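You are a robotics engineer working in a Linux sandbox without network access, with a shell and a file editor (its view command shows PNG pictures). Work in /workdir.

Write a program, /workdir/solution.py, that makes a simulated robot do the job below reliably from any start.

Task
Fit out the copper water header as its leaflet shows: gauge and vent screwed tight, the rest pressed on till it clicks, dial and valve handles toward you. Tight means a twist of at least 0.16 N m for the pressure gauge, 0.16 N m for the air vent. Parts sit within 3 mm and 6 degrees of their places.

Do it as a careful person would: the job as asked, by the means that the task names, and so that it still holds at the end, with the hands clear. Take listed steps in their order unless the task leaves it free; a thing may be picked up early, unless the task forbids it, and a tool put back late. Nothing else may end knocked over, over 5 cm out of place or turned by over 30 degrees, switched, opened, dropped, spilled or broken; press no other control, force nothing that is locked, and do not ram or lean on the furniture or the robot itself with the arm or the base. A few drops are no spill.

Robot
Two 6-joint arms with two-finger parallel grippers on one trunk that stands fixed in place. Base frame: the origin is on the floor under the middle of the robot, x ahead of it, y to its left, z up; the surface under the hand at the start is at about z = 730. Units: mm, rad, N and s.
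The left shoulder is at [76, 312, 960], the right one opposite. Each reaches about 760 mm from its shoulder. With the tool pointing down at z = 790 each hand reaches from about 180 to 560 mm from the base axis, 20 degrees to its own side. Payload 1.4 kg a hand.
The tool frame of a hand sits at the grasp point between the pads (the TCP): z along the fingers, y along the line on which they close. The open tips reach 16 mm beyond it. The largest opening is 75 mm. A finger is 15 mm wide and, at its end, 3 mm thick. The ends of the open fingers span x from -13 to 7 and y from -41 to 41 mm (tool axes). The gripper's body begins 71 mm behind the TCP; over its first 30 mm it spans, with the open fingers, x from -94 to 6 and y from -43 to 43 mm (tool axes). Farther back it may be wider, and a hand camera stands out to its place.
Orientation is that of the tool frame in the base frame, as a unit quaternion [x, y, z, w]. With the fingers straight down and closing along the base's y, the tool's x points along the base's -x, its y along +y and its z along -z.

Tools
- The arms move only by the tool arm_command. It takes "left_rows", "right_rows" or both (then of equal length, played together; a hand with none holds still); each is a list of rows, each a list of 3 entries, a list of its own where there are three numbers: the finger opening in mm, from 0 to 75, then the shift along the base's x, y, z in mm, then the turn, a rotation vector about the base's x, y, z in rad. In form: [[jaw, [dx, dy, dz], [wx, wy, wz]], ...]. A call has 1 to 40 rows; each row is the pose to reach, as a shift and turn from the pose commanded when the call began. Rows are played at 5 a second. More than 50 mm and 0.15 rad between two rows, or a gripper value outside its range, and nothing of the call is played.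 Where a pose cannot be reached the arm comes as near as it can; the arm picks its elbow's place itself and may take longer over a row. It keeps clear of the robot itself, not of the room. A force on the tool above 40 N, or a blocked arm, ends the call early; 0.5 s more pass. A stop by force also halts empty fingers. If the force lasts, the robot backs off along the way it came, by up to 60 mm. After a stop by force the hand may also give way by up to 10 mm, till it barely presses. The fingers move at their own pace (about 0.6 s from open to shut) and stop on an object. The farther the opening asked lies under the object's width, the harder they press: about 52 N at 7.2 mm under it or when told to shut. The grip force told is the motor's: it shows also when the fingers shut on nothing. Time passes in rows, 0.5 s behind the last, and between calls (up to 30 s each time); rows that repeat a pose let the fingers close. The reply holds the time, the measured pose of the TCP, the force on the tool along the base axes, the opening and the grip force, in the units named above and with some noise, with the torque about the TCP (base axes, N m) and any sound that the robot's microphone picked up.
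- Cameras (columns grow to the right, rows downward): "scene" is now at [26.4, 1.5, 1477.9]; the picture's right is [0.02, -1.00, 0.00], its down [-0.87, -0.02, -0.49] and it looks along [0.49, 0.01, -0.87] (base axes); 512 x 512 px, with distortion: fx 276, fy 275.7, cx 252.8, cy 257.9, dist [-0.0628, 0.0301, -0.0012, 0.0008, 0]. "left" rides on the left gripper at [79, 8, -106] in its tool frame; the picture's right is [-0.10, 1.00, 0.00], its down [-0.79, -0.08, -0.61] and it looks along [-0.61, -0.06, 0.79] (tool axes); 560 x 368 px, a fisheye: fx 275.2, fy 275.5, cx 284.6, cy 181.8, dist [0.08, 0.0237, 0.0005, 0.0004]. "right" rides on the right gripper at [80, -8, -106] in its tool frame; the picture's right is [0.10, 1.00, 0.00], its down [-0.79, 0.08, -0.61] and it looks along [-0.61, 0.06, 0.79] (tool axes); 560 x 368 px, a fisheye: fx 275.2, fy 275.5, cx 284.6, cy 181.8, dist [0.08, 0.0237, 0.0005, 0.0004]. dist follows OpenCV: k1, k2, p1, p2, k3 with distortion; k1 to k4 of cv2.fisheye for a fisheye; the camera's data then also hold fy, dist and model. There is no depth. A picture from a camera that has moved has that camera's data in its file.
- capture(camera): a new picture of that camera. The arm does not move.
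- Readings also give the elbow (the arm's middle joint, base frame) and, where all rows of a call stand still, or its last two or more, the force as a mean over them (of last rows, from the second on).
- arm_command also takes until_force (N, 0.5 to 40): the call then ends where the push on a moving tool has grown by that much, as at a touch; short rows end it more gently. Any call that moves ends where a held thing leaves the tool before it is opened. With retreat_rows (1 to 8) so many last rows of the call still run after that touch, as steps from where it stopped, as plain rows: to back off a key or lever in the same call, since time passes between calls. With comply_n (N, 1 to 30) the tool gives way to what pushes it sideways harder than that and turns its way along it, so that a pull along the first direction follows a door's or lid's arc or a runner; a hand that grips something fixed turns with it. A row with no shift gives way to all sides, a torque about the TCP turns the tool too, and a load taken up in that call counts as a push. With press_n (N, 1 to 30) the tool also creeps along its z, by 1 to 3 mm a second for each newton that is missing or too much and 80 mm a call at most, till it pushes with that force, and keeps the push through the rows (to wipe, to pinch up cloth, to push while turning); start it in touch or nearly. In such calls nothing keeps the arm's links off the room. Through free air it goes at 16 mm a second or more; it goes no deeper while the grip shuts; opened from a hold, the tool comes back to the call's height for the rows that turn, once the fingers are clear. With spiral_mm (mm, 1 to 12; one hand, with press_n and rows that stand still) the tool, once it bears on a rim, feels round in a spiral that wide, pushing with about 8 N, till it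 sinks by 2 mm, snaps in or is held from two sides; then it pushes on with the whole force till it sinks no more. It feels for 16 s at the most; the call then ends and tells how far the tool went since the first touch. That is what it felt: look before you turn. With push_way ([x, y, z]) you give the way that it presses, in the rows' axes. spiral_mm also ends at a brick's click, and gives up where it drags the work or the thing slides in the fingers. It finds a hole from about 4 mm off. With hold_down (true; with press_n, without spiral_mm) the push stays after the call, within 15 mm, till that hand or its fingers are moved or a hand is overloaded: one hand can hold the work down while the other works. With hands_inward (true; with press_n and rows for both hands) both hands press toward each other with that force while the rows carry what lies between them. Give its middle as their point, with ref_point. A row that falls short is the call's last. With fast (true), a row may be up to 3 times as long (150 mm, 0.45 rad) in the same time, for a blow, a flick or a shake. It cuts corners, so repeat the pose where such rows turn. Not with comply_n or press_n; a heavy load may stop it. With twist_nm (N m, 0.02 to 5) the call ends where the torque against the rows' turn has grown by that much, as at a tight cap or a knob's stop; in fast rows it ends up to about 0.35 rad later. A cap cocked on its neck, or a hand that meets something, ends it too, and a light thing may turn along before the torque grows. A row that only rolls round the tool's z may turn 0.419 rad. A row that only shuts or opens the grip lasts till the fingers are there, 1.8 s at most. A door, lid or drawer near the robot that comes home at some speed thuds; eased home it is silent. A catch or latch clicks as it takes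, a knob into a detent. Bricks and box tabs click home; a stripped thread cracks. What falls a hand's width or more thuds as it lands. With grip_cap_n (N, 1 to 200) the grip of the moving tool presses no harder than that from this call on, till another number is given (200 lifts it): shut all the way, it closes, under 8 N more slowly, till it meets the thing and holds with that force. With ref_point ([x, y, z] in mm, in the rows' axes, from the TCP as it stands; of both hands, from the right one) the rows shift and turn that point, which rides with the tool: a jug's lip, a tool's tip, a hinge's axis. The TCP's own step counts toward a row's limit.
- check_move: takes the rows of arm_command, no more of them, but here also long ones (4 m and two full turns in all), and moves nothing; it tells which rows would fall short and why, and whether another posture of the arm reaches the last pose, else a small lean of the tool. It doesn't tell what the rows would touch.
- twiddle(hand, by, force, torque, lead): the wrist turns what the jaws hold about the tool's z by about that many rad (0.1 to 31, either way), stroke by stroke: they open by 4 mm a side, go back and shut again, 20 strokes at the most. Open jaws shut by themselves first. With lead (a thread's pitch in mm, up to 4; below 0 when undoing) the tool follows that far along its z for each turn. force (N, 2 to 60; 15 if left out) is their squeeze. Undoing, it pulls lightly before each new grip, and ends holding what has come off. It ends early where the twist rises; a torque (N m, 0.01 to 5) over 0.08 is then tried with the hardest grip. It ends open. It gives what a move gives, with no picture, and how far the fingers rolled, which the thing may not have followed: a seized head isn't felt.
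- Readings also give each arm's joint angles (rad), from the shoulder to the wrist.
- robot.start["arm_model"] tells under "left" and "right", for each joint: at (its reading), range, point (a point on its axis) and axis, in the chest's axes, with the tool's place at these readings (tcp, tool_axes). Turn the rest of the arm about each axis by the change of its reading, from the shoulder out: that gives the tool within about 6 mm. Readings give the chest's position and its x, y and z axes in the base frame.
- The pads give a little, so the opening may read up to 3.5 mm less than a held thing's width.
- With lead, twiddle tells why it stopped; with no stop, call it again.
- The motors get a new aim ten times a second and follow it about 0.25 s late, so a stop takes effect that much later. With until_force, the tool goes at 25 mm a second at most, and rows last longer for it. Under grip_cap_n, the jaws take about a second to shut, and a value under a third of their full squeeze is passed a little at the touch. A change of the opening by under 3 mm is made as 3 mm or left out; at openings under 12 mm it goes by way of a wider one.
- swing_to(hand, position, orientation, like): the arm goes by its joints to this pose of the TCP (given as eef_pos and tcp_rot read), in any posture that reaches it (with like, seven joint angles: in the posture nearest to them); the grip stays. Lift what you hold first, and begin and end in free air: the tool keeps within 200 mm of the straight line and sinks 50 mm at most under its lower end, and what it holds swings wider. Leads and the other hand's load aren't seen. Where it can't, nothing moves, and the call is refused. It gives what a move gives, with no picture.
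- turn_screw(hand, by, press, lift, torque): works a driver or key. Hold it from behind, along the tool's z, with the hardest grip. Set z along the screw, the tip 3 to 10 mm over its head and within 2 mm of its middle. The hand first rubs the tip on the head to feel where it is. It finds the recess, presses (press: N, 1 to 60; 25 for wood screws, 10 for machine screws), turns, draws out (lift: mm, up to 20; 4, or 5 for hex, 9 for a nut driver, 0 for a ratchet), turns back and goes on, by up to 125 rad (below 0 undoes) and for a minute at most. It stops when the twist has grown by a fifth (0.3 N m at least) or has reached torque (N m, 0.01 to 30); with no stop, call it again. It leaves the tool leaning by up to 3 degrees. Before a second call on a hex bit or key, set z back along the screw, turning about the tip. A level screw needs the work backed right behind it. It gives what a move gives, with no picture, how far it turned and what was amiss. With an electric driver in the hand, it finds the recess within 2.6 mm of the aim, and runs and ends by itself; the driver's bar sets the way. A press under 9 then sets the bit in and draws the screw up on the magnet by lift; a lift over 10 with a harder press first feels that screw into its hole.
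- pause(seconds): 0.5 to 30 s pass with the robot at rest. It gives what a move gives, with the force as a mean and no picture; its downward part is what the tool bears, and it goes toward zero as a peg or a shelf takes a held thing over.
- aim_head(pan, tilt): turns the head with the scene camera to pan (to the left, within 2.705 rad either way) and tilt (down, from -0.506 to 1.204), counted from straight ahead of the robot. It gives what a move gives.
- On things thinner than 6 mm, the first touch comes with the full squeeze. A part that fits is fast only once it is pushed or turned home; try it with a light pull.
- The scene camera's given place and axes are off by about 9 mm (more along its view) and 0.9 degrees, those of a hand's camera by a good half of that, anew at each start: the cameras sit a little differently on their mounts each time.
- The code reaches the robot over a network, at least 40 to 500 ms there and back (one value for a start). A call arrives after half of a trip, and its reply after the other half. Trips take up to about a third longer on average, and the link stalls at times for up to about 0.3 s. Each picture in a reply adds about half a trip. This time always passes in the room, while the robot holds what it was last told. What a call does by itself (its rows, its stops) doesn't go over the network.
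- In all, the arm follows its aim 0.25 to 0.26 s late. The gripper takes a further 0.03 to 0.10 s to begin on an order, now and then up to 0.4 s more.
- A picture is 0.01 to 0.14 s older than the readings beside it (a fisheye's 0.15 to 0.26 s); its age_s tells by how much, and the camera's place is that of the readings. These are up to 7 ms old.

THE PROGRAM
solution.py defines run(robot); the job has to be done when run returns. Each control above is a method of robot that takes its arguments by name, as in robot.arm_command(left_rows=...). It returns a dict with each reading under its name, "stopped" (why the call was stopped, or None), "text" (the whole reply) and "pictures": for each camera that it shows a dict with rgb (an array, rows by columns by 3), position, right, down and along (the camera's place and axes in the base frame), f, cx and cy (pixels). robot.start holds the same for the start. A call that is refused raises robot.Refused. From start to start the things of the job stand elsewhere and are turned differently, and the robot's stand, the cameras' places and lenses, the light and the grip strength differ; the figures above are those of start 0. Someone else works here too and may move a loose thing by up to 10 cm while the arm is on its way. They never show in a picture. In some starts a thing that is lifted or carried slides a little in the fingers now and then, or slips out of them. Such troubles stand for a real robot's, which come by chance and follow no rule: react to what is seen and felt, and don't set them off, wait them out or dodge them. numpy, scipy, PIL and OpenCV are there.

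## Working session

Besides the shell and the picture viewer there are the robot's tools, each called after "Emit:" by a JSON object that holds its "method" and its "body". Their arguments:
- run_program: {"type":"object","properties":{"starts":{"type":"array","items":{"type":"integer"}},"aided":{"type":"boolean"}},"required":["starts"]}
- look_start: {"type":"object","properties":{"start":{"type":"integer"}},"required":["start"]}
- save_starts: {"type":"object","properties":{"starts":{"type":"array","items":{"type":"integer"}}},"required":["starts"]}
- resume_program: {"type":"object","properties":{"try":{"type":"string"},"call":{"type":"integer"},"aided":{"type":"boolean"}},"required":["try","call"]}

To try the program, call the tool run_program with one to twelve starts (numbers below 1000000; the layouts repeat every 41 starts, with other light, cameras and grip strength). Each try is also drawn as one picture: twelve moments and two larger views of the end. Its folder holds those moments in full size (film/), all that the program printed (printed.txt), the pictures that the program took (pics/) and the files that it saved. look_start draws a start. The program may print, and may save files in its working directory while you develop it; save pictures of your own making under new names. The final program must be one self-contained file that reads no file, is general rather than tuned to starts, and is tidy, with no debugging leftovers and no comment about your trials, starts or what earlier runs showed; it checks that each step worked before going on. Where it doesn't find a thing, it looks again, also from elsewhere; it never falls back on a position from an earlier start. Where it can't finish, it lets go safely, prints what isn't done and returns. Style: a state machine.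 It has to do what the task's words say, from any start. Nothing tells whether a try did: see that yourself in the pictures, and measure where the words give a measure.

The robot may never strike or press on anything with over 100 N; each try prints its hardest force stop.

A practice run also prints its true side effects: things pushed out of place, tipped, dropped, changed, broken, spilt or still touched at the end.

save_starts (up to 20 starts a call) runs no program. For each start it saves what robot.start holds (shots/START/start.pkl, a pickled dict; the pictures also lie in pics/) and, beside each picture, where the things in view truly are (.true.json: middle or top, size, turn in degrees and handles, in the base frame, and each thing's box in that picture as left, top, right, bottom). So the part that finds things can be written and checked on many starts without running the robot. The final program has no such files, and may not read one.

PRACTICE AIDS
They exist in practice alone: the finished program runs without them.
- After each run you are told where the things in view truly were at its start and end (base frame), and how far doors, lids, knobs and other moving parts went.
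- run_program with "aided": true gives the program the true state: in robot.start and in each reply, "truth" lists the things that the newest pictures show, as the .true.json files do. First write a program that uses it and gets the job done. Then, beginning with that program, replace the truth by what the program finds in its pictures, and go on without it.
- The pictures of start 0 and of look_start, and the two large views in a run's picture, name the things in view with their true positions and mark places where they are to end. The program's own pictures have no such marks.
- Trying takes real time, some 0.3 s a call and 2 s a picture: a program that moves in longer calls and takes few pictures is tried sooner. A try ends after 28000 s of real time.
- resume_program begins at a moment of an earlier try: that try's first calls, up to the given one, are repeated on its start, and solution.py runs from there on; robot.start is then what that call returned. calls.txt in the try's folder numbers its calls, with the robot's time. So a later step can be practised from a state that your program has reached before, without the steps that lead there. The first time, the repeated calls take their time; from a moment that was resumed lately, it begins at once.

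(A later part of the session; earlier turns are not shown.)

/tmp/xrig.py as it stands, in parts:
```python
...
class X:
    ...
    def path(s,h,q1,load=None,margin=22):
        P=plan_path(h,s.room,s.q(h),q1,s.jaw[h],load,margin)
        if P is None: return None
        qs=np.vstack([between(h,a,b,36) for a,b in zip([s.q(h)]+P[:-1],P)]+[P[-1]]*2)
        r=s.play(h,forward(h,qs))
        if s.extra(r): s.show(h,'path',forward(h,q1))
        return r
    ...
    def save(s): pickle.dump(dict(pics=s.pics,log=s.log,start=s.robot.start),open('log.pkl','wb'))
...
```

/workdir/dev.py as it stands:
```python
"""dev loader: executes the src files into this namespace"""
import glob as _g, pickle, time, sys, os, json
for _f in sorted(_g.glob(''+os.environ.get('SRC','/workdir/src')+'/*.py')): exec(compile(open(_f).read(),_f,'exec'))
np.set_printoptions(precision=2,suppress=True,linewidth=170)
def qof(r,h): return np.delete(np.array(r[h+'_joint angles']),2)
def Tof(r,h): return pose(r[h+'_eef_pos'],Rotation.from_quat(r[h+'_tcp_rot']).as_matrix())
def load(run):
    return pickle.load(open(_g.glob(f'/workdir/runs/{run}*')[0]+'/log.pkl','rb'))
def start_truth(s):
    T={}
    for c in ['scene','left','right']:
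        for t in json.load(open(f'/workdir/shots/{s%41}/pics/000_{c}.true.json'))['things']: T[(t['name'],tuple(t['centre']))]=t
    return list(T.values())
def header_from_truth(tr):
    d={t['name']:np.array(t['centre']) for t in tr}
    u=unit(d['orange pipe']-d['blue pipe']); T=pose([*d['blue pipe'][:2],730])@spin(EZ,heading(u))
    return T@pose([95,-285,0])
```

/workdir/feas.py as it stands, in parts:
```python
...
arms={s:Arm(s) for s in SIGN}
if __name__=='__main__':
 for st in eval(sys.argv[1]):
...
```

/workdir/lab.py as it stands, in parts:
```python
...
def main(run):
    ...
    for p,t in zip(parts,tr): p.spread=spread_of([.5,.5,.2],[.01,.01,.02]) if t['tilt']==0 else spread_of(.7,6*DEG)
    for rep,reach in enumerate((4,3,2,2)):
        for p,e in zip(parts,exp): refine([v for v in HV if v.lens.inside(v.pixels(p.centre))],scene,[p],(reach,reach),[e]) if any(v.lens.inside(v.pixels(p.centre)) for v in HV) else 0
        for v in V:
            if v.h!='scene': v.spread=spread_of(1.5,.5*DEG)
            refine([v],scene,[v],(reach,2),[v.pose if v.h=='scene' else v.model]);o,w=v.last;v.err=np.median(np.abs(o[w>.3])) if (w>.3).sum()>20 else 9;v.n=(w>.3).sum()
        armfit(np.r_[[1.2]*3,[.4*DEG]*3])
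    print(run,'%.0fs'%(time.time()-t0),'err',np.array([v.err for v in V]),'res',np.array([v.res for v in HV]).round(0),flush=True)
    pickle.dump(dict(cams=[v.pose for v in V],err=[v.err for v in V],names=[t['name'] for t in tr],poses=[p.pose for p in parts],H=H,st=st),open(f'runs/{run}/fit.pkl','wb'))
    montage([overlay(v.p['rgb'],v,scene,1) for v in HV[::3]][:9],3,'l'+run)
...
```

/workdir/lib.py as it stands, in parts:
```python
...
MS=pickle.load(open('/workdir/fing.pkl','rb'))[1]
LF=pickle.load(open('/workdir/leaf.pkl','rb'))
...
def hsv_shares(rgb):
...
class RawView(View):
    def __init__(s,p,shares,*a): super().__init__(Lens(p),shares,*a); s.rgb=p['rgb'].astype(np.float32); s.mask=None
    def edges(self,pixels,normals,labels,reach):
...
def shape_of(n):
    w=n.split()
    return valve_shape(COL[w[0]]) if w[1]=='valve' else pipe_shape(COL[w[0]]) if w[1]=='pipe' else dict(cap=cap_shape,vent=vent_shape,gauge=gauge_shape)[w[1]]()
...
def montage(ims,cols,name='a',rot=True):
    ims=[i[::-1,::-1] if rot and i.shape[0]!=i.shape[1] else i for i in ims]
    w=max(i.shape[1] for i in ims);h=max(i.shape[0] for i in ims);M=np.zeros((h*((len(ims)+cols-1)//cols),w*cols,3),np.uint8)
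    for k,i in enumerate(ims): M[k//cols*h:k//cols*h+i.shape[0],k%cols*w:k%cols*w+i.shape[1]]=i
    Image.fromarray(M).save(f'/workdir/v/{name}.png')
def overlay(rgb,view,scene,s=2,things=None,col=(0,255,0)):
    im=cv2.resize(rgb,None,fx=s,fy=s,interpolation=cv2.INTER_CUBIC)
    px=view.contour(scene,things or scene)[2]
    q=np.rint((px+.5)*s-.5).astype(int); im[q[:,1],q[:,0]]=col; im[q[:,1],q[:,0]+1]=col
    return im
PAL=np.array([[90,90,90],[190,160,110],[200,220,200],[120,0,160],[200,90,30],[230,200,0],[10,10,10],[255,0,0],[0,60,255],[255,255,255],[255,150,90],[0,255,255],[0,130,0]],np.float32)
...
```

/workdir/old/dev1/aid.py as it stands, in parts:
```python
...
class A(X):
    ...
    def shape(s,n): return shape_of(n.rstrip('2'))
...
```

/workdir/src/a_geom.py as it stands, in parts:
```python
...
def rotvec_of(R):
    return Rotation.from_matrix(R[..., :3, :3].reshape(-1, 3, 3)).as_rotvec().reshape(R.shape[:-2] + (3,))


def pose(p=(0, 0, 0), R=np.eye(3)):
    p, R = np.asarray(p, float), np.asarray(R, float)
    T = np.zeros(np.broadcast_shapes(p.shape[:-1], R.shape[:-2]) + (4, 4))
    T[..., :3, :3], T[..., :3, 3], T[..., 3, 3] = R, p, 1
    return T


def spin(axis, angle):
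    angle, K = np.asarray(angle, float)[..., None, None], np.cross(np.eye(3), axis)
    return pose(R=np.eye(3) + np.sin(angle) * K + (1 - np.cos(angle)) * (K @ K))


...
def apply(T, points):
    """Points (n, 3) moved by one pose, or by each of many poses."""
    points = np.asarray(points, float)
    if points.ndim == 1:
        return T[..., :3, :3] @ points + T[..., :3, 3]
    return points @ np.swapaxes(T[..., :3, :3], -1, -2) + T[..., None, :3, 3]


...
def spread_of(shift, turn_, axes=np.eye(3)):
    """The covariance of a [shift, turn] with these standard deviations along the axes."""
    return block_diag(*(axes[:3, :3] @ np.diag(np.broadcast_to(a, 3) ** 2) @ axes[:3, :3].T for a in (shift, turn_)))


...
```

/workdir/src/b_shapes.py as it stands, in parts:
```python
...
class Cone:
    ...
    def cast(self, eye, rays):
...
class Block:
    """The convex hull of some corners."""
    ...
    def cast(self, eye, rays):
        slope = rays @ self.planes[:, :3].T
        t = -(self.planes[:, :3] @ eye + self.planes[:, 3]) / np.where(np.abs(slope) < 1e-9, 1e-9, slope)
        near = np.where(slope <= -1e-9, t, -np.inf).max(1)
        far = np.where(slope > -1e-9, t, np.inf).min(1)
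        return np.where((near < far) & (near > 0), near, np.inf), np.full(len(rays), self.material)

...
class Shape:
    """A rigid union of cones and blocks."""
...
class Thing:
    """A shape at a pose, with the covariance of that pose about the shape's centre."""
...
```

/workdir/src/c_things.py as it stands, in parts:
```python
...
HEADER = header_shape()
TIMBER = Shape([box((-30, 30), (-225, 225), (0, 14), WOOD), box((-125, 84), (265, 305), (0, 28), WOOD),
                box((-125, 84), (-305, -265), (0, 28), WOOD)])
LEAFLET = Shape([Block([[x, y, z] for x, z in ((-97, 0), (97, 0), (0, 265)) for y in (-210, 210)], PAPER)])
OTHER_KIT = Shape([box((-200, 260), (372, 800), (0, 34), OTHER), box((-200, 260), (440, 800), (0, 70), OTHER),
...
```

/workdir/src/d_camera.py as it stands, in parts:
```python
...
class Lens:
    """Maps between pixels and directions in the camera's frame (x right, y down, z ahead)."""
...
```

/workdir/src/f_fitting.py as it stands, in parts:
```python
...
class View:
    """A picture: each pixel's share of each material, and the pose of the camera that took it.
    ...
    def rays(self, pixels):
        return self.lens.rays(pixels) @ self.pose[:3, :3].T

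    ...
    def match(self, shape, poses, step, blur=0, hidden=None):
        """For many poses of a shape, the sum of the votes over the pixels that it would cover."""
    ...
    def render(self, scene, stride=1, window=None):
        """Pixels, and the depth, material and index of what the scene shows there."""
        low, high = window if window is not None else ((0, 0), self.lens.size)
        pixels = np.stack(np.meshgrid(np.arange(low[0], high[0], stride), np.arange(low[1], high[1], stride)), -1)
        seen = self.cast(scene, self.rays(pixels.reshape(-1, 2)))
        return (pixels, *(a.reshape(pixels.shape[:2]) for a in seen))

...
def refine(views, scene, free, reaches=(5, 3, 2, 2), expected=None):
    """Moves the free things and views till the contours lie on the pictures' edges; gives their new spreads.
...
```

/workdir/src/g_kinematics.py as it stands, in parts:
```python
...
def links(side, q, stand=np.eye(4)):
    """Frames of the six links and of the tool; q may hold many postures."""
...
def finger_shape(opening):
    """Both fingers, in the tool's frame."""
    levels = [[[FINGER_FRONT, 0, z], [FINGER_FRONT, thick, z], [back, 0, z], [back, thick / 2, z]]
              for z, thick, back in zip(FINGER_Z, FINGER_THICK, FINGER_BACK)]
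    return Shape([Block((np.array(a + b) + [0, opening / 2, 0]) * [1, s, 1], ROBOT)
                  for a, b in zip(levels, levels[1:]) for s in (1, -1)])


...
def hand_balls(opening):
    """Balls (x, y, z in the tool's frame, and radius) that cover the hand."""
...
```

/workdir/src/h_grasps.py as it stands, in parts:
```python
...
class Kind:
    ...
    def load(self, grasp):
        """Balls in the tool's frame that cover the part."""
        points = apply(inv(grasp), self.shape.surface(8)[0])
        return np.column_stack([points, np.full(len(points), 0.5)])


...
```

View /workdir/v/a.png

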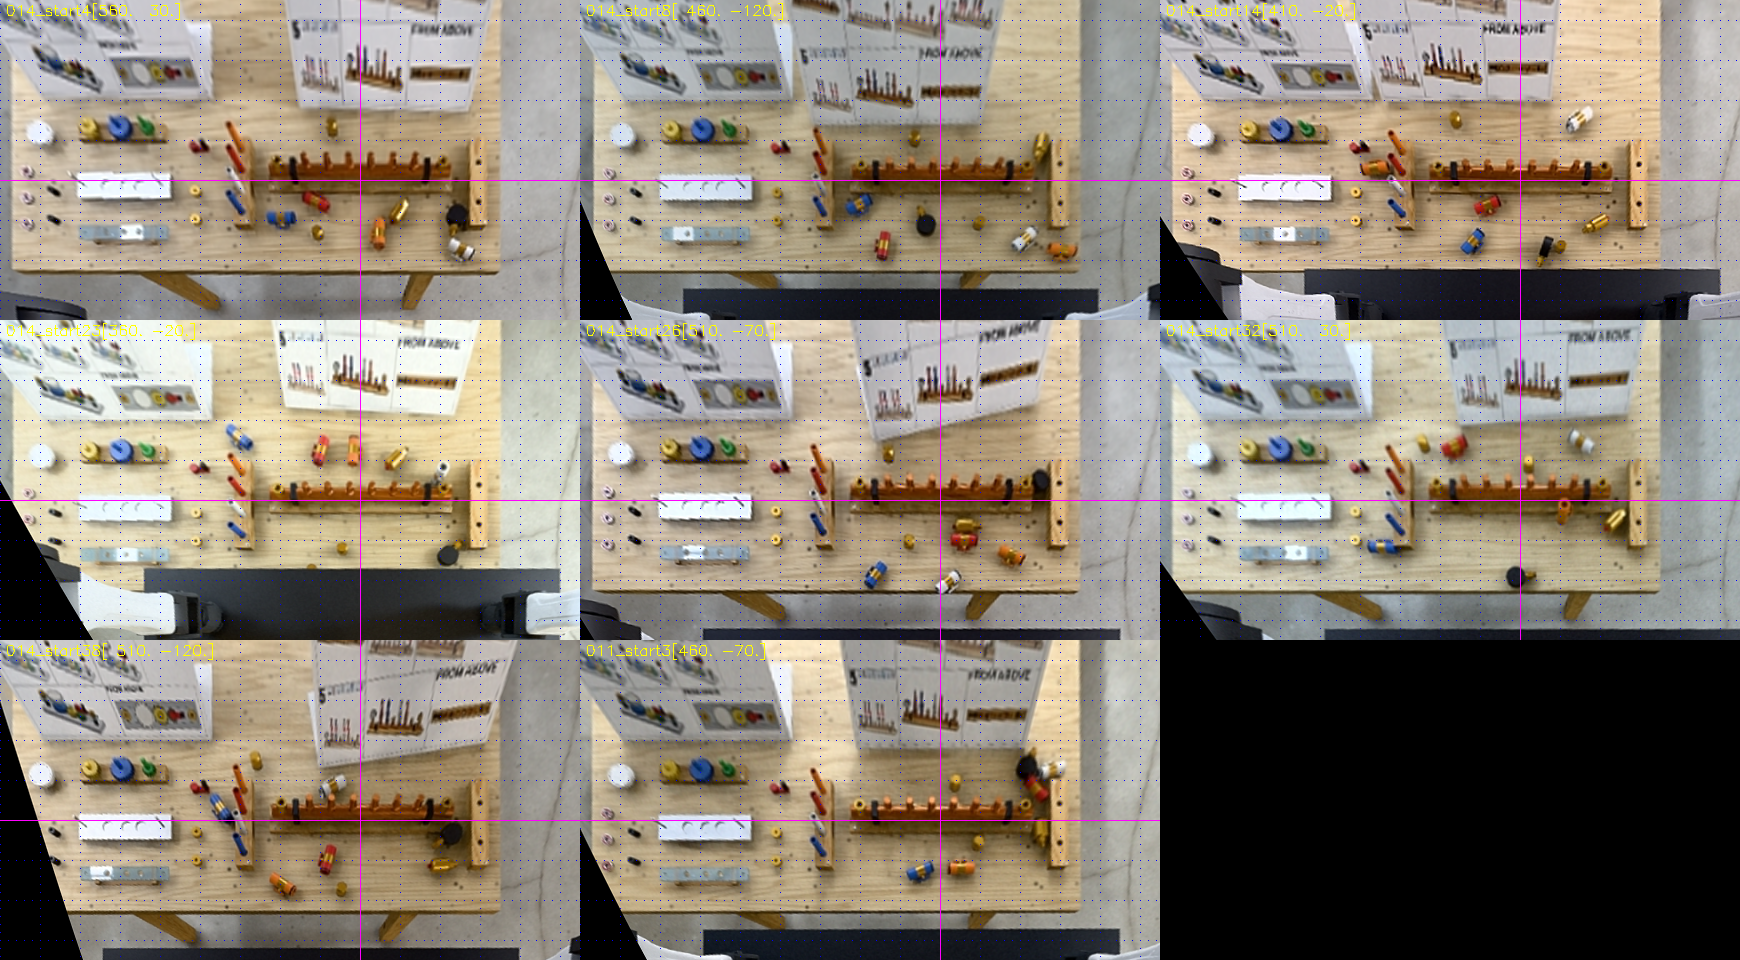

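```bash
cd /workdir; export OMP_NUM_THREADS=1 OPENBLAS_NUM_THREADS=1; grep -h -o '{"name": "leaflet"[^}]*}' shots/*/pics/*.true.json | head -3
cat > /tmp/t.py <<'E'
import sys;sys.path.insert(0,'/workdir')
from lib import *
import glob
def sheet(top,h,w=210,z0=0): return Shape([Block([[x+d,y,z] for x,z in((0,z0),(top,h)) for y in(-w,w) for d in(0,1)],PAPER)])
for f in sorted(glob.glob('runs/*/fit.pkl')):
    run=f.split('/')[1];F=pickle.load(open(f,'rb'));L=load(run);H=F['H'];V=[]
    for p,C in zip(L['pics'],F['cams']):
        v=RawView(p,None,C)
        if p['cam']!='scene':
            v.riders=[Thing(finger_shape(p['state'][p['cam']+'_grip_width']),inv(MS[p['cam'],F['st']]))];m=(v.render([])[3]>=0).astype(np.uint8);m[275:,100:460]=1;v.mask=cv2.dilate(m,np.ones((7,7)))
        V.append(v)
    v=V[0];v.shares=hsv_shares(L['pics'][0]['rgb']);x0,a=LF[F['st']];T=H@pose([x0-6,0,0])@spin(EZ,a*DEG)
    S=sheet(110,265);P=T@pose(np.outer(np.arange(-200,200,5),EY));s=v.match(Shape([Block([[x+d,y,z] for x,z in((0,0),(15,35)) for y in(-210,210) for d in(0,1)],PAPER)]),P,6,1)
    t=Thing(S,P[np.argmax(s)],spread_of([20,30,5],[.003,.1,.1]));sc=[t,Thing(HEADER,H),Thing(TIMBER,H)]
    refine(V[:3],sc,[t],(6,5,4,3));refine(V,sc,[t],(14,10,8,6,4,3,2,2))
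    Q=inv(H)@t.pose;o,w=map(np.concatenate,zip(*[v.last for v in V]));print(run,Q[:3,3].round(1),(rotvec_of(Q)/DEG).round(1),np.median(np.abs(o[w>.3])),(w>.3).sum());F['leaf']=t.pose;pickle.dump(F,open(f,'wb'))
    if F['st']==26: montage([overlay(p['rgb'],v,sc,1,[t]) for p,v in list(zip(L['pics'],V))[6:24:3]],3)
E
python /tmp/t.py
```

```text
{"name": "leaflet", "centre": [674.0, -73.0, 863.0], "size": [420.0, 193.0, 265.0], "yaw": -77.0, "tilt": 0, "foot_top_z": [730.0, 995.0], "box": [90, 185, 314, 397]}
{"name": "leaflet", "centre": [674.0, -73.0, 863.0], "size": [420.0, 193.0, 265.0], "yaw": -77.0, "tilt": 0, "foot_top_z": [730.0, 995.0], "box": [201, 215, 475, 402]}
{"name": "leaflet", "centre": [674.0, -73.0, 863.0], "size": [420.0, 193.0, 265.0], "yaw": -77.0, "tilt": 0, "foot_top_z": [730.0, 995.0], "box": [171, 107, 291, 230]}Traceback (most recent call last):
  File "/tmp/t.py", line 16, in <module>
    Q=inv(H)@t.pose;o,w=map(np.concatenate,zip(*[v.last for v in V]));print(run,Q[:3,3].round(1),(rotvec_of(Q)/DEG).round(1),np.median(np.abs(o[w>.3])),(w>.3).sum());F['leaf']=t.pose;pickle.dump(F,open(f,'wb'))
                                                 ^^^^^^
AttributeError: 'RawView' object has no attribute 'last'. Did you mean: 'cast'?
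```

```bash
cd /workdir; export OMP_NUM_THREADS=1 OPENBLAS_NUM_THREADS=1; sed -i 's/s.mask=None/s.mask=None; s.last=np.zeros(0),np.zeros(0)/' lib.py; python /tmp/t.py
```

```text
007_start0 [158.8  92.4   4.6] [-0.4  6.4  8.3] 0.30628190003335476 9658
007_start1 [ 163.2 -187.7    2.4] [-0.3  3.8  5.6] 0.41672223061323166 6332
011_start3 [178.4   0.4   3. ] [0.  5.9 0. ] 0.3344870060682297 4610
014_start10 [178.3 -54.    2.6] [-0.2  5.8  3.7] 0.310779195278883 4661
014_start14 [197.6 138.1   2.7] [-0.1 -6.  -0.2] 0.3672611676156521 3042
014_start18 [197.   -3.2   3.9] [-0.2  7.4  3.5] 0.25189178879372776 5285
014_start23 [219.5 -23.2   4.9] [ 0.1  5.8 -2.8] 0.3069230318069458 3715
014_start26 [192.4 -38.1   3.9] [-0.7  6.9 13.6] 0.3111388776451349 4090
014_start31 [ 269.6 -197.2  -13.3] [-0.1 -7.6 -3.6] 0.6293542087078094 1451
014_start32 [198.7 -58.8   4. ] [-0.2  7.1  4. ] 0.23830847162753344 5535
014_start38 [ 172.9 -102.   -12.7] [-0.3  0.3  8.2] 0.717780152335763 2982
014_start4 [173.9 -58.4   3.3] [-0.1  4.5 -1.1] 0.3125832676887512 5118
014_start8 [138.2 110.4   3.6] [-0.   7.   0.3] 0.31699753925204277 4086
```

```bash
cd /workdir; export OMP_NUM_THREADS=1 OPENBLAS_NUM_THREADS=1; sed -i 's/S=sheet(110,265)/S=sheet(142,264,210,3)/; s/spread_of(\[20,30,5\],\[.003,.1,.1\])/spread_of([20,30,.1],[.0003,.003,.1])/; s/P=T@pose(np.outer(np.arange(-200,200,5),EY));/a_,b_,c_=grid(np.arange(-40,41,8),np.arange(-220,220,10),np.arange(-9,10,3)*DEG);P=T@pose(np.stack([a_,b_,0*a_],1))@spin(EZ,c_);/; s/s=v.match(Shape(\[Block.*P,6,1)/s=np.concatenate([v.match(S,Q,20,1) for Q in np.array_split(P,10)])/' /tmp/t.py; python /tmp/t.py
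```

```text
007_start0 [159.3  92.5   1.2] [0.  0.3 8.2] 0.3142545446753502 10413
007_start1 [ 165.9 -232.4    0.4] [-0.   0.4  5.5] 0.48925769701600075 4520
011_start3 [178.    0.4   0.5] [0.  0.5 0. ] 0.3389487564563751 4986
014_start10 [177.7 -54.1   0.1] [0.  0.4 3.8] 0.31439805775880814 5116
014_start14 [196.8 143.1   0.2] [0.  0.2 0. ] 0.30137898586690426 3444
014_start18 [197.8  -3.1   0.5] [0.  0.6 3.5] 0.31061043962836266 5877
014_start23 [220.2 -22.6   1. ] [-0.   0.6 -2.9] 0.39902854710817337 3770
014_start26 [193.3 -38.    0.3] [ 0.   0.2 13.7] 0.3273662216961384 4478
014_start31 [ 309.  -213.2   -0. ] [-0.  -0.   9.1] 0.8326339200139046 1289
014_start32 [199.6 -58.8   0.5] [0.  0.4 4. ] 0.27987674809992313 6051
014_start38 [ 162.7 -115.4   -0. ] [-0.  -0.   8.8] 0.5087148062884808 3226
014_start4 [172.9 -58.7   0.8] [-0.   0.5 -1. ] 0.2683002632111311 5410
014_start8 [138.7 110.3   0.3] [0.  0.3 0.3] 0.36337727680802345 4394
```

```bash
cd /workdir; export OMP_NUM_THREADS=1 OPENBLAS_NUM_THREADS=1; lscpu | grep -i "model name\|L2\|flags" | cut -c1-200; python - <<'E'
s=open('/tmp/t.py').read()
s=s.replace("for f in sorted(glob.glob('runs/*/fit.pkl')):","for f in ['runs/007_start1/fit.pkl','runs/014_start31/fit.pkl','runs/014_start38/fit.pkl']:")
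s=s.replace("    refine(V[:3]","    x,y,a={1:(163,-188,5.6),31:(202,11,-2),38:(170,-105,9.5)}[F['st']];t.pose=H@pose([x,y,0])@spin(EZ,a*DEG)\n    0 and refine(V[:3]").replace(";refine(V,sc,[t],(14,10,",";refine(V,sc,[t],(10,")
open('/tmp/t.py','w').write(s)
s=open('src/c_things.py').read()
a=s.index("LEAFLET =")
s=s[:a]+'''LEAFLET = Shape([Block([[x + d, y, z] for x, z in ((0, 3), (143, 263)) for y in (-210, 210) for d in (0, 1)], PAPER)])
OTHER_KIT = Shape([box((-118, -92), (392, 418), (0, 15), OTHER), box((-48, -22), (392, 418), (0, 15), OTHER),
                   box((50, 100), (386, 409), (0, 31), OTHER), box((-165, 140), (460, 820), (0, 62), OTHER),
                   Block([[x, y, z] for x, z in ((195, 0), (338, 265), (390, 0)) for y in (370, 795)], OTHER)])
BENCH_LOW, BENCH_HIGH = np.array([-222.0, -350.0]), np.array([480.0, 868.0])
PLATE = Shape([box((-100, 156), (-436, 436), (790, 860), ROBOT)])
'''
open('src/c_things.py','w').write(s)
E
python /tmp/t.py
cat > mklab.py <<'E'
"""label maps (c1,c2,frac) for the pictures of fitted runs -> data/NAME.npy (H,W,6 uint8)"""
from lib import *
import glob
SETS=[[i] for i in range(13)]+[[OTHER,WOOD],[OTHER,PAPER],list(range(13)),[OTHER,WOOD,PAPER],[OTHER,ROBOT],[OTHER,WOOD,PAPER,ROBOT],[OTHER,WOOD,PAPER,BRASS,RED,BLUE,WHITE,BLACK,BORE]]
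OW,OP,ANY,BG,ODARK,NONKIT,NEIGH=range(13,20)
KIT=Shape([box((-124,-16),(388,422),(0,18),NEIGH),box((46,104),(382,413),(0,34),NEIGH),box((-170,150),(455,830),(0,66),NEIGH),Block([[x,y,z] for x,z in((190,0),(338,270),(400,0)) for y in(365,800)],OP)])
BENCH=Shape([box((-218,190),(-346,864),(-1,0),WOOD),box((-228,520),(-356,880),(-40,-1),OW)])
FOOT=Shape([Block([[x,y,z] for x,z in((-3,0),(140,269),(147,269),(200,0)) for y in(-213,213)],BG)])
PL=Shape([box((-110,160),(-445,445),(780,868),ODARK)])
def labels(rgb,v,scene,H,lf,arms=(),hand=False):
    base=list(scene)+[Thing(BENCH,H),Thing(KIT,H),Thing(PL,np.eye(4))]
    inner=Thing(Shape([Block([[x+d,y,z] for x,z in((1,5),(142,261)) for y in(-207,207) for d in(0,1)],PAPER)]),lf@pose([-4,0,0]))
    sc=base+[inner,Thing(FOOT,lf)]
    px,depth,m,idx=v.render(sc);m=m.astype(np.int16);hs=hsv_shares(rgb);hsv=cv2.cvtColor(cv2.GaussianBlur(rgb,(0,0),1),cv2.COLOR_RGB2HSV)
    bg=np.where(cv2.dilate(hs[...,WOOD],np.ones((5,5)))>.3,OW,OTHER);bg=np.where(hsv[...,2]<70,ODARK,bg)
    def fill(m,bg,wood): m=np.where(m<0,bg,m);return np.where((m==OP)&wood,BG,m)
    wood=hs[...,WOOD]>.2
    e=(cv2.dilate(m,np.ones((3,3)))!=cv2.erode(m,np.ones((3,3))))&(cv2.dilate(((m>=ROBOT)&(m<13)).astype(np.uint8),np.ones((3,3)))>0)
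    out=np.zeros(m.shape+(3,),np.uint8);out[...,0]=out[...,1]=fill(m,bg,wood);out[...,2]=255
    k=np.arange(13);sub=np.stack([(k+.5)/13-.5,((k*5)%13+.5)/13-.5],1);P=px[e]
    ms=v.cast(sc,v.rays((P[:,None]+sub).reshape(-1,2)))[1].reshape(len(P),13);ms=fill(ms,bg[e][:,None],wood[e][:,None])
    cnt=(ms[...,None]==np.arange(20)).sum(1);o=np.argsort(-cnt,1)[:,:2];c=np.take_along_axis(cnt,o,1)
    out[e]=np.column_stack([o,255*c[:,0]/c.sum(1)])
    def put(mask,c): out[mask]=(c,c,255)
    for side,q in arms:
        F=links(side,q);B=[(F[-1],hand_balls(75))]*(not(hand==side))+[(F[i],b) for i,b in LINK_BALLS.items()]+[(F[0],np.array([[0,0,z,62.] for z in(-80,-30,20)])),(F[1],np.array([[0,0,65,50.]]))]
        R=v.rays(px[::2,::2]);hit=np.zeros(R.shape[:2],bool)
        for T,b in B:
            for c,r in zip(apply(T,b[:,:3])-v.eye,b[:,3]+14):
                if c@c>r*r+900: hit|=(R@c>np.sqrt(c@c-r*r))&(depth[::2,::2]>np.linalg.norm(c)-r)
        hit=np.repeat(np.repeat(hit,2,0),2,1)&(m!=ROBOT);kit=(m>ROBOT)&(m<13);put(hit&kit,ANY);put(hit&~kit,NONKIT)
    if hand:
        band=np.zeros(m.shape,bool);band[262:,55:510]=1;fing=(m==ROBOT);dark=(hsv[...,2]<75)&((hsv[...,1]<110)|(hsv[...,2]<30))
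        d=(dark&band|fing).astype(np.uint8);d[325:,200:370]=1;n,lab=cv2.connectedComponents(cv2.morphologyEx(d,cv2.MORPH_CLOSE,np.ones((5,5))));body=(lab==lab[350,280])&band
        near=(cv2.dilate(body.astype(np.uint8),np.ones((15,15)))>0)&band&~fing;put(near,ANY)
        core=np.zeros(m.shape,bool);core[262:,150:420]=1;put((cv2.erode(body.astype(np.uint8),np.ones((3,3)))>0)&core&~fing,ROBOT)
    return out
PAL2=np.vstack([PAL,[[140,125,100],[140,150,140],[255,0,255],[120,170,120],[60,0,80],[0,80,80],[0,160,160]]]).astype(np.uint8)
def show(d): return np.hstack([d[...,:3],PAL2[d[...,3]]])
if __name__=='__main__':
  os.makedirs('data',exist_ok=True)
  for run in sys.argv[1:]:
    F=pickle.load(open(f'runs/{run}/fit.pkl','rb'));L=load(run);H=F['H'];scene=[Thing(HEADER,H),Thing(TIMBER,H)]+[Thing(shape_of(n),T) for n,T in zip(F['names'],F['poses'])];ims=[]
    for i,(p,C,err) in enumerate(zip(L['pics'],F['cams'],F['err'])):
        if err>.55: continue
        v=View(Lens(p),None,C);h=p['cam']
        if h!='scene': v.riders=[Thing(finger_shape(p['state'][h+'_grip_width']),inv(MS[h,F['st']]))]
        d=np.dstack([p['rgb'],labels(p['rgb'],v,scene,H,F['leaf'],[(s,qof(p['state'],s)) for s in SIGN],h!='scene' and h)]);np.save(f'data/{run}_{i}.npy',d)
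        if i%8==1: ims.append(show(d)[100:468] if h=='scene' else show(d)[::-1,::-1])
    montage(ims[:4],1,'l',False)
E
time python mklab.py 014_start38
```

```text
007_start1 [ 162.2 -187.9    0.3] [0.  0.5 5.8] 0.38428064435720444 6752
014_start31 [202.4  14.8   0.3] [-0.   0.5 -2.1] 0.30127209052443504 4889
014_start38 [ 160.4 -103.6    0.3] [0.  0.2 8.7] 0.5010010817786679 3711bash: lscpu: command not found

real	0m12.748s
user	0m12.230s
sys	0m0.572s
```

View /workdir/v/l.png

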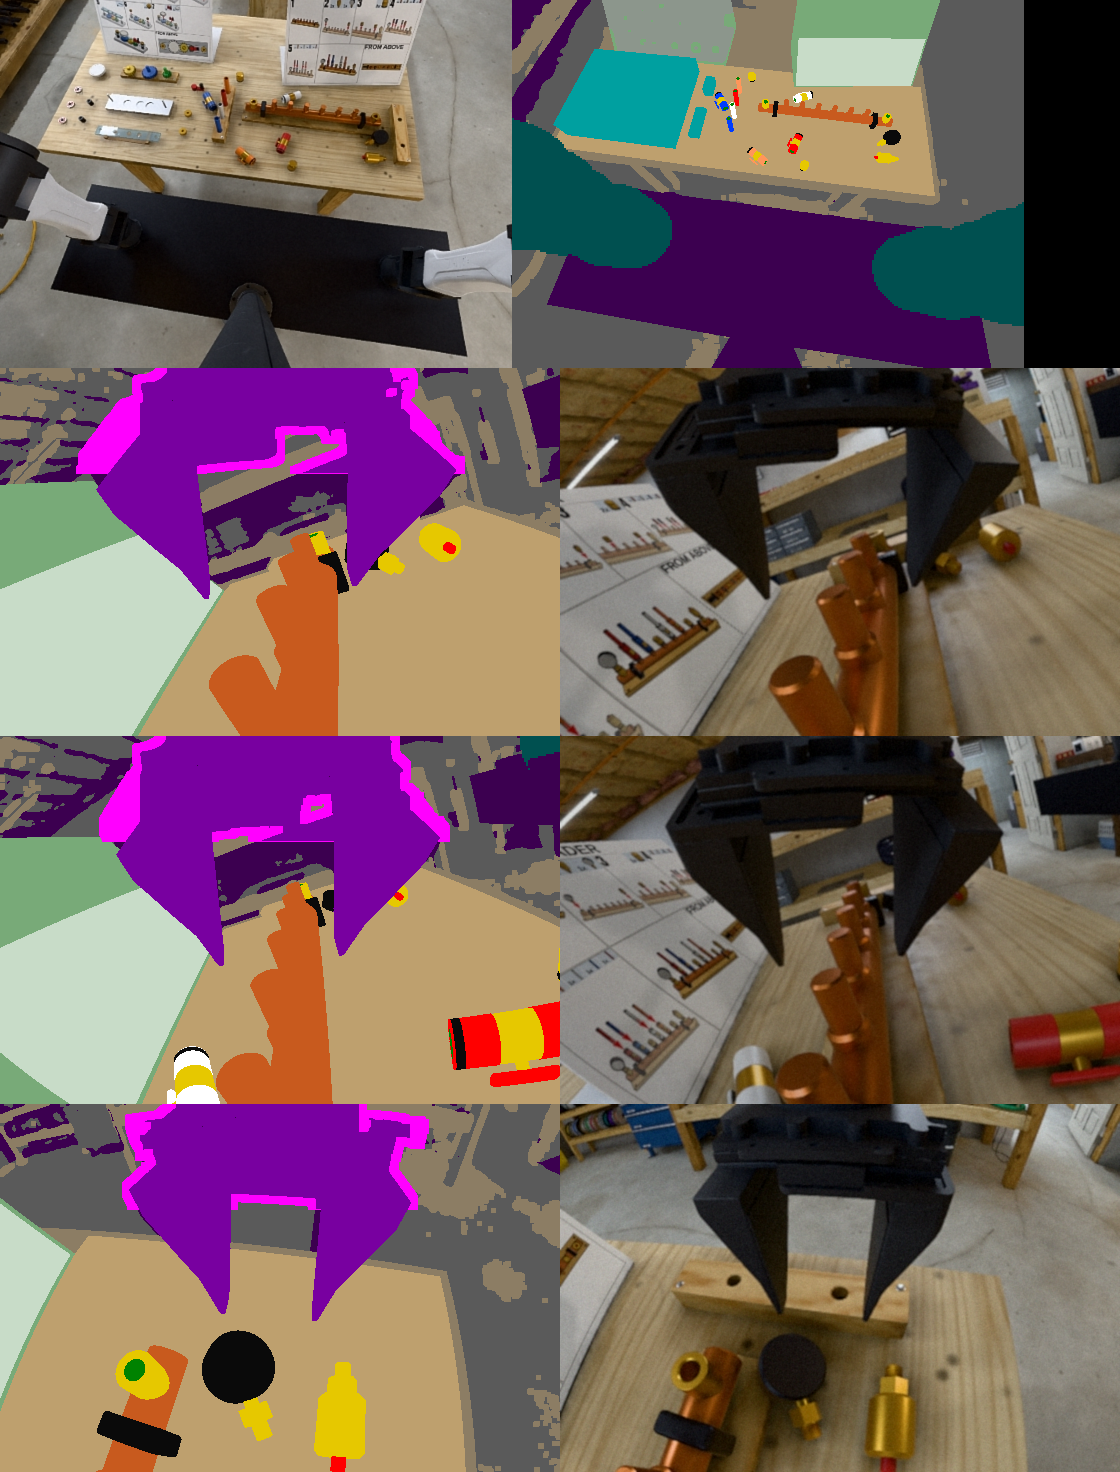

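```bash
cd /workdir; export OMP_NUM_THREADS=1 OPENBLAS_NUM_THREADS=1; sed -i 's/((-3,0),(140,269),(147,269),(200,0))/((-3,0),(145,269),(150,269),(200,0))/' mklab.py; (python mklab.py 014_start4 014_start8 014_start10 014_start18 014_start23 007_start0 014_start14 & python mklab.py 014_start31 014_start32 014_start38 011_start3 007_start1 014_start26; wait); ls data | wc -l
cat > src/e_classifier.py <<'E'
# --------------------------------------------------------------------------
# A small U-Net tells each pixel's material.  Its weights stand at the end of this file.
# --------------------------------------------------------------------------

# Each layer's window (2 halves the picture), its inputs and its outputs.
LAYERS = [(3, 3, 12), (2, 12, 24), (3, 24, 24), (2, 24, 32), (3, 32, 32), (2, 32, 32), (3, 32, 32), (3, 32, 32),
          (3, 32, 24), (3, 24, 12), (3, 12, 16), (1, 16, MATERIALS)]


@lru_cache(None)
def network():
    data, layers = zlib.decompress(base64.b85decode("".join(WEIGHTS.split()))), []
    for window, inputs, outputs in LAYERS:
        scale, bias = np.frombuffer(data, np.float32, 2 * outputs).reshape(2, outputs)
        steps = np.frombuffer(data, np.int8, window * window * inputs * outputs, 8 * outputs)
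        layers.append((steps.reshape(window, window, inputs, outputs) * scale, bias))
        data = data[8 * outputs + len(steps):]
    return layers


def features(rgb):
    r, g, b = np.moveaxis(np.log(rgb.astype(np.float32) + 10), -1, 0)
    return np.stack([(r + g + b) / 2 - 7, 3 * (r - g) - 0.5, 2 * (g - b) - 0.5], -1)


def material_shares(rgb):
    """For each pixel, the share that each material has in it."""
    layers = iter(network())

    def layer(x, floor=0.0):
        weights, bias = next(layers)
        n, (h, w) = len(weights), x.shape[:2]
        x, stride = np.pad(x, ((n // 3,), (n // 3,), (0,))), 2 if n == 2 else 1
        taps = (x[i:i + h:stride, j:j + w:stride] @ weights[i, j] for i in range(n) for j in range(n))
        return np.maximum(sum(taps) + bias, floor)

    def doubled(x):
        return x.repeat(2, 0).repeat(2, 1)

    h, w = rgb.shape[:2]
    full = layer(features(np.pad(rgb, ((8, 8 + -h % 8), (8, 8 + -w % 8), (0, 0)), "edge")))
    half = layer(layer(full))
    quarter = layer(layer(half))
    x = layer(layer(layer(quarter)))
    for skipped in (quarter, half, full):
        x = layer(doubled(x) + skipped)
    x = layer(x, -np.inf)[8:8 + h, 8:8 + w]
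    x = np.exp(x - x.max(-1, keepdims=True))
    return x / x.sum(-1, keepdims=True)
E
cat > train.py <<'E'
"""train.py MINUTES LR PROCS [init.pkl] out.pkl : hogwild training of the U-Net"""
from mklab import *
from scipy.linalg.blas import sgemm
import multiprocessing as mp
f32=np.float32;C=96;SET=np.zeros((20,13),f32)
for i,s in enumerate(SETS): SET[i,s]=1
sizes=[(n*n*a*b,b) for n,a,b in LAYERS];NP=sum(a+b for a,b in sizes)
def split(v):
    out=[];o=0
    for n,a,b in LAYERS: out.append((v[o:o+n*n*a*b].reshape(n*n,a,b),v[o+n*n*a*b:o+n*n*a*b+b]));o+=n*n*a*b+b
    return out
def conv(x,W,b):
    h,w,c=x.shape;n=len(W)
    if n==1: return (x.reshape(-1,c)@W[0]+b).reshape(h,w,-1),x
    if n==4: x=x.reshape(h//2,2,w//2,2,c).transpose(0,2,1,3,4).reshape(-1,4*c);return (x@W.reshape(4*c,-1)+b).reshape(h//2,w//2,-1),x
    p=np.zeros((h+3,w+2,c),f32);p[1:h+1,1:w+1]=x;p=p.reshape(-1,c);M=h*(w+2);y=np.empty((M,len(b)),f32);y[:]=b
    for k in range(9): o=k//3*(w+2)+k%3;sgemm(1,W[k].T,p[o:o+M].T,1,y.T,overwrite_c=1)
    return y.reshape(h,w+2,-1)[:,:w],p
def back(d,W,p,gW,gb,need=True):
    h,w,c=d.shape;n=len(W)
    if n!=9:
        d=d.reshape(-1,c);gb+=np.ones(len(d),f32)@d;gW+=(p.reshape(len(d),-1).T@d).reshape(gW.shape);e=d@W.reshape(-1,c).T
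        return e.reshape(h,w,-1) if n==1 else e.reshape(h,w,2,2,-1).transpose(0,2,1,3,4).reshape(2*h,2*w,-1)
    D=np.zeros((h,w+2,c),f32);D[:,:w]=d;D=D.reshape(-1,c);M=len(D);gb+=np.ones(M,f32)@D;e=np.zeros_like(p) if need else None
    for k in range(9):
        o=k//3*(w+2)+k%3;gW[k]+=p[o:o+M].T@D
        if need: sgemm(1,W[k].T,D.T,1,e[o:o+M].T,trans_a=1,overwrite_c=1)
    if need: return e.reshape(h+3,w+2,-1)[1:h+1,1:w+1]
def up(x): return x.repeat(2,0).repeat(2,1)
def dn(d): d=d[::2]+d[1::2];return d[:,::2]+d[:,1::2]
def step(P,G,x,lab,wt):
    A=[];K=[]
    for i,(W,b) in enumerate(P):
        if i in(8,9,10): x=up(x)+A[{8:4,9:2,10:0}[i]]
        y,p=conv(x,W,b);x=np.maximum(y,0) if i<11 else y;A.append(x);K.append(p)
    z=np.ascontiguousarray(x.reshape(-1,13).T);e=np.exp(z-z.max(0));e+=1e-20;p=e/e.sum(0);l=lab.reshape(-1,3);f=l[:,2]/f32(255);wt=wt.ravel()
    a=p*SET.T[:,l[:,0]];sa=a.sum(0)+1e-20;d=p-a*(f/sa);loss=-f*np.log(sa);k=np.flatnonzero(f<1)
    a=p[:,k]*SET.T[:,l[k,1]];sa=a.sum(0)+1e-20;d[:,k]-=a*((1-f[k])/sa);loss[k]-=(1-f[k])*np.log(sa)-(1-f[k])*np.log(1-f[k])-f[k]*np.log(f[k])
    d=np.ascontiguousarray((d*wt).T).reshape(x.shape);S={}
    for i in range(11,-1,-1):
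        if i in S: d=d+S[i]
        if i<11: d=d*(A[i]>0)
        d=back(d,P[i][0],K[i],*G[i],i>0)
        if i in(8,9,10): S[{8:4,9:2,10:0}[i]]=d;d=dn(d)
    return loss@wt
def index(files):
    cache='data/index.pkl';I=pickle.load(open(cache,'rb')) if os.path.exists(cache) else {};rng=np.random.default_rng(0)
    for f in files:
        if f not in I:
            m=np.load(f)[...,3];I[f]={}
            for c in range(13):
                q=np.argwhere(m==c)
                if len(q)>8: I[f][c]=(len(q),q[rng.integers(len(q),size=24)].astype(np.int16))
    pickle.dump(I,open(cache,'wb'));return I
CW=np.array([.1,.1,.08,.1,.12,.16,.09,.06,.05,.07,.07,.02,.03]);CW/=CW.sum()
def work(rank,buf,minutes,lr,files,I,out):
    rng=np.random.default_rng(rank+int(time.time()));v=np.frombuffer(buf,f32);P=split(v);g=np.zeros(NP,f32);G=split(g);m=0*g;s=0*g;t0=time.time();n=0;L=[];last=t0;ema=v.copy()
    pool={c:[f for f in files if c in I[f]] for c in range(13)};cum={c:np.cumsum([I[f][c][0]**.25 for f in pool[c]]) for c in pool}
    border=np.zeros((C,C),f32);border[6:-6,6:-6]=1/C**2/8;ker=np.ones((5,5),np.uint8)
    while (u:=(time.time()-t0)/60/minutes)<1:
        g[:]=0;l=0
        for _ in range(8):
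            c=rng.choice(13,p=CW)
            if not pool[c]: c=BRASS
            f=pool[c][np.searchsorted(cum[c],rng.random()*cum[c][-1])];D=np.load(f,mmap_mode='r');q=I[f][c][1][rng.integers(24)]+rng.integers(-34,35,2)-C//2
            q=np.clip(q,-8,np.array(D.shape[:2])-C+8);lo=np.maximum(-q,0);hi=np.maximum(q+C-D.shape[:2],0);d=np.array(D[q[0]+lo[0]:q[0]+C,q[1]+lo[1]:q[1]+C])
            if lo.any() or hi.any(): d=np.pad(d,((lo[0],hi[0]),(lo[1],hi[1]),(0,0)),'edge')
            d=np.rot90(d,rng.integers(4));d=d[::-1] if rng.random()<.5 else d;x=d[...,:3].astype(f32)/255;lab=np.ascontiguousarray(d[...,3:])
            if rng.random()<.85:
                if rng.random()<.3: x=cv2.GaussianBlur(x,(0,0),rng.uniform(.4,.9))
                grey=x@np.full((3,3),1/3,f32);x=np.maximum(grey+(x-grey)*f32(np.exp(rng.normal()*.08)),0)
                x=(x*2)**f32(np.exp(rng.normal()*.1))*np.exp(rng.normal()*.18+rng.normal()*.04*np.array([1,0,-1.3])+rng.normal(size=3)*.02).astype(f32)/2
                if rng.random()<.4: x=x+rng.standard_normal(x.shape,f32)*f32(rng.uniform(.003,.022))
            kit=np.where((lab[...,0]>=ROBOT)&(lab[...,0]<13),lab[...,0],0).astype(np.uint8);edge=cv2.dilate(kit,ker)!=cv2.erode(kit,ker)
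            l+=step(P,G,features(np.clip(x,0,1)*255),lab,border*(1+2*edge+(kit>ROBOT)).astype(f32))
        n+=1;L.append(l);nrm=np.linalg.norm(g);avg=nrm if n==1 else .98*avg+.02*min(nrm,2*avg);g*=min(1,2*avg/nrm)
        m+=.1*(g-m);s+=.005*(g*g-s);a=lr*min(n/150,1)*min(1,(1-u)/.7+.01);v-=f32(a)*(m/(np.sqrt(s/(1-.995**n))+1e-8)+.01*v)
        if rank==0 and time.time()-last>120: print(n,'%.2f %.4f'%(u,np.mean(L)),flush=True);L=[];last=time.time();pickle.dump(v.copy(),open(out,'wb'))
def export(v,path='src/z_weights.py'):
    b=b''
    for W,bias in split(v): sc=(np.abs(W).max((0,1))/90+1e-9).astype(f32);b+=sc.tobytes()+bias.astype(f32).tobytes()+np.rint(W/sc).astype(np.int8).tobytes()
    t=base64.b85encode(zlib.compress(b,9)).decode()
    open(path,'w').write('# The weights of material_shares: for each layer its scales, its biases and its 8-bit steps.\nWEIGHTS = """\n'+'\n'.join(t[i:i+118] for i in range(0,len(t),118))+'\n"""\n')
if __name__=='__main__':
    minutes,lr,procs=float(sys.argv[1]),float(sys.argv[2]),int(sys.argv[3]);out=sys.argv[-1]
    files=[f for f in sorted(glob.glob('data/*.npy')) if not os.environ.get('HOLD') or os.environ['HOLD'] not in f];I=index(files);buf=mp.RawArray('f',NP);v=np.frombuffer(buf,f32);rng=np.random.default_rng(0)
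    if len(sys.argv)>5: v[:]=pickle.load(open(sys.argv[4],'rb'))
    else:
        for i,(W,b) in enumerate(split(v)): W[:]=rng.normal(size=W.shape)*np.sqrt((2 if i<8 else 1)/W.shape[0]/W.shape[1]);b[:]=.02
    print(NP,len(files),flush=True);ps=[mp.Process(target=work,args=(r,buf,minutes,lr,files,I,out)) for r in range(procs)]
    for p in ps: p.start()
    for p in ps: p.join()
    pickle.dump(v.copy(),open(out,'wb'))
E
HOLD=start32_ nohup python train.py 40 0.003 2 net1.pkl > train1.txt 2>&1 &
sleep 280; cat train1.txt
```

```text
507
53201 471
819 0.05 1.0172
1618 0.10 0.7092
```

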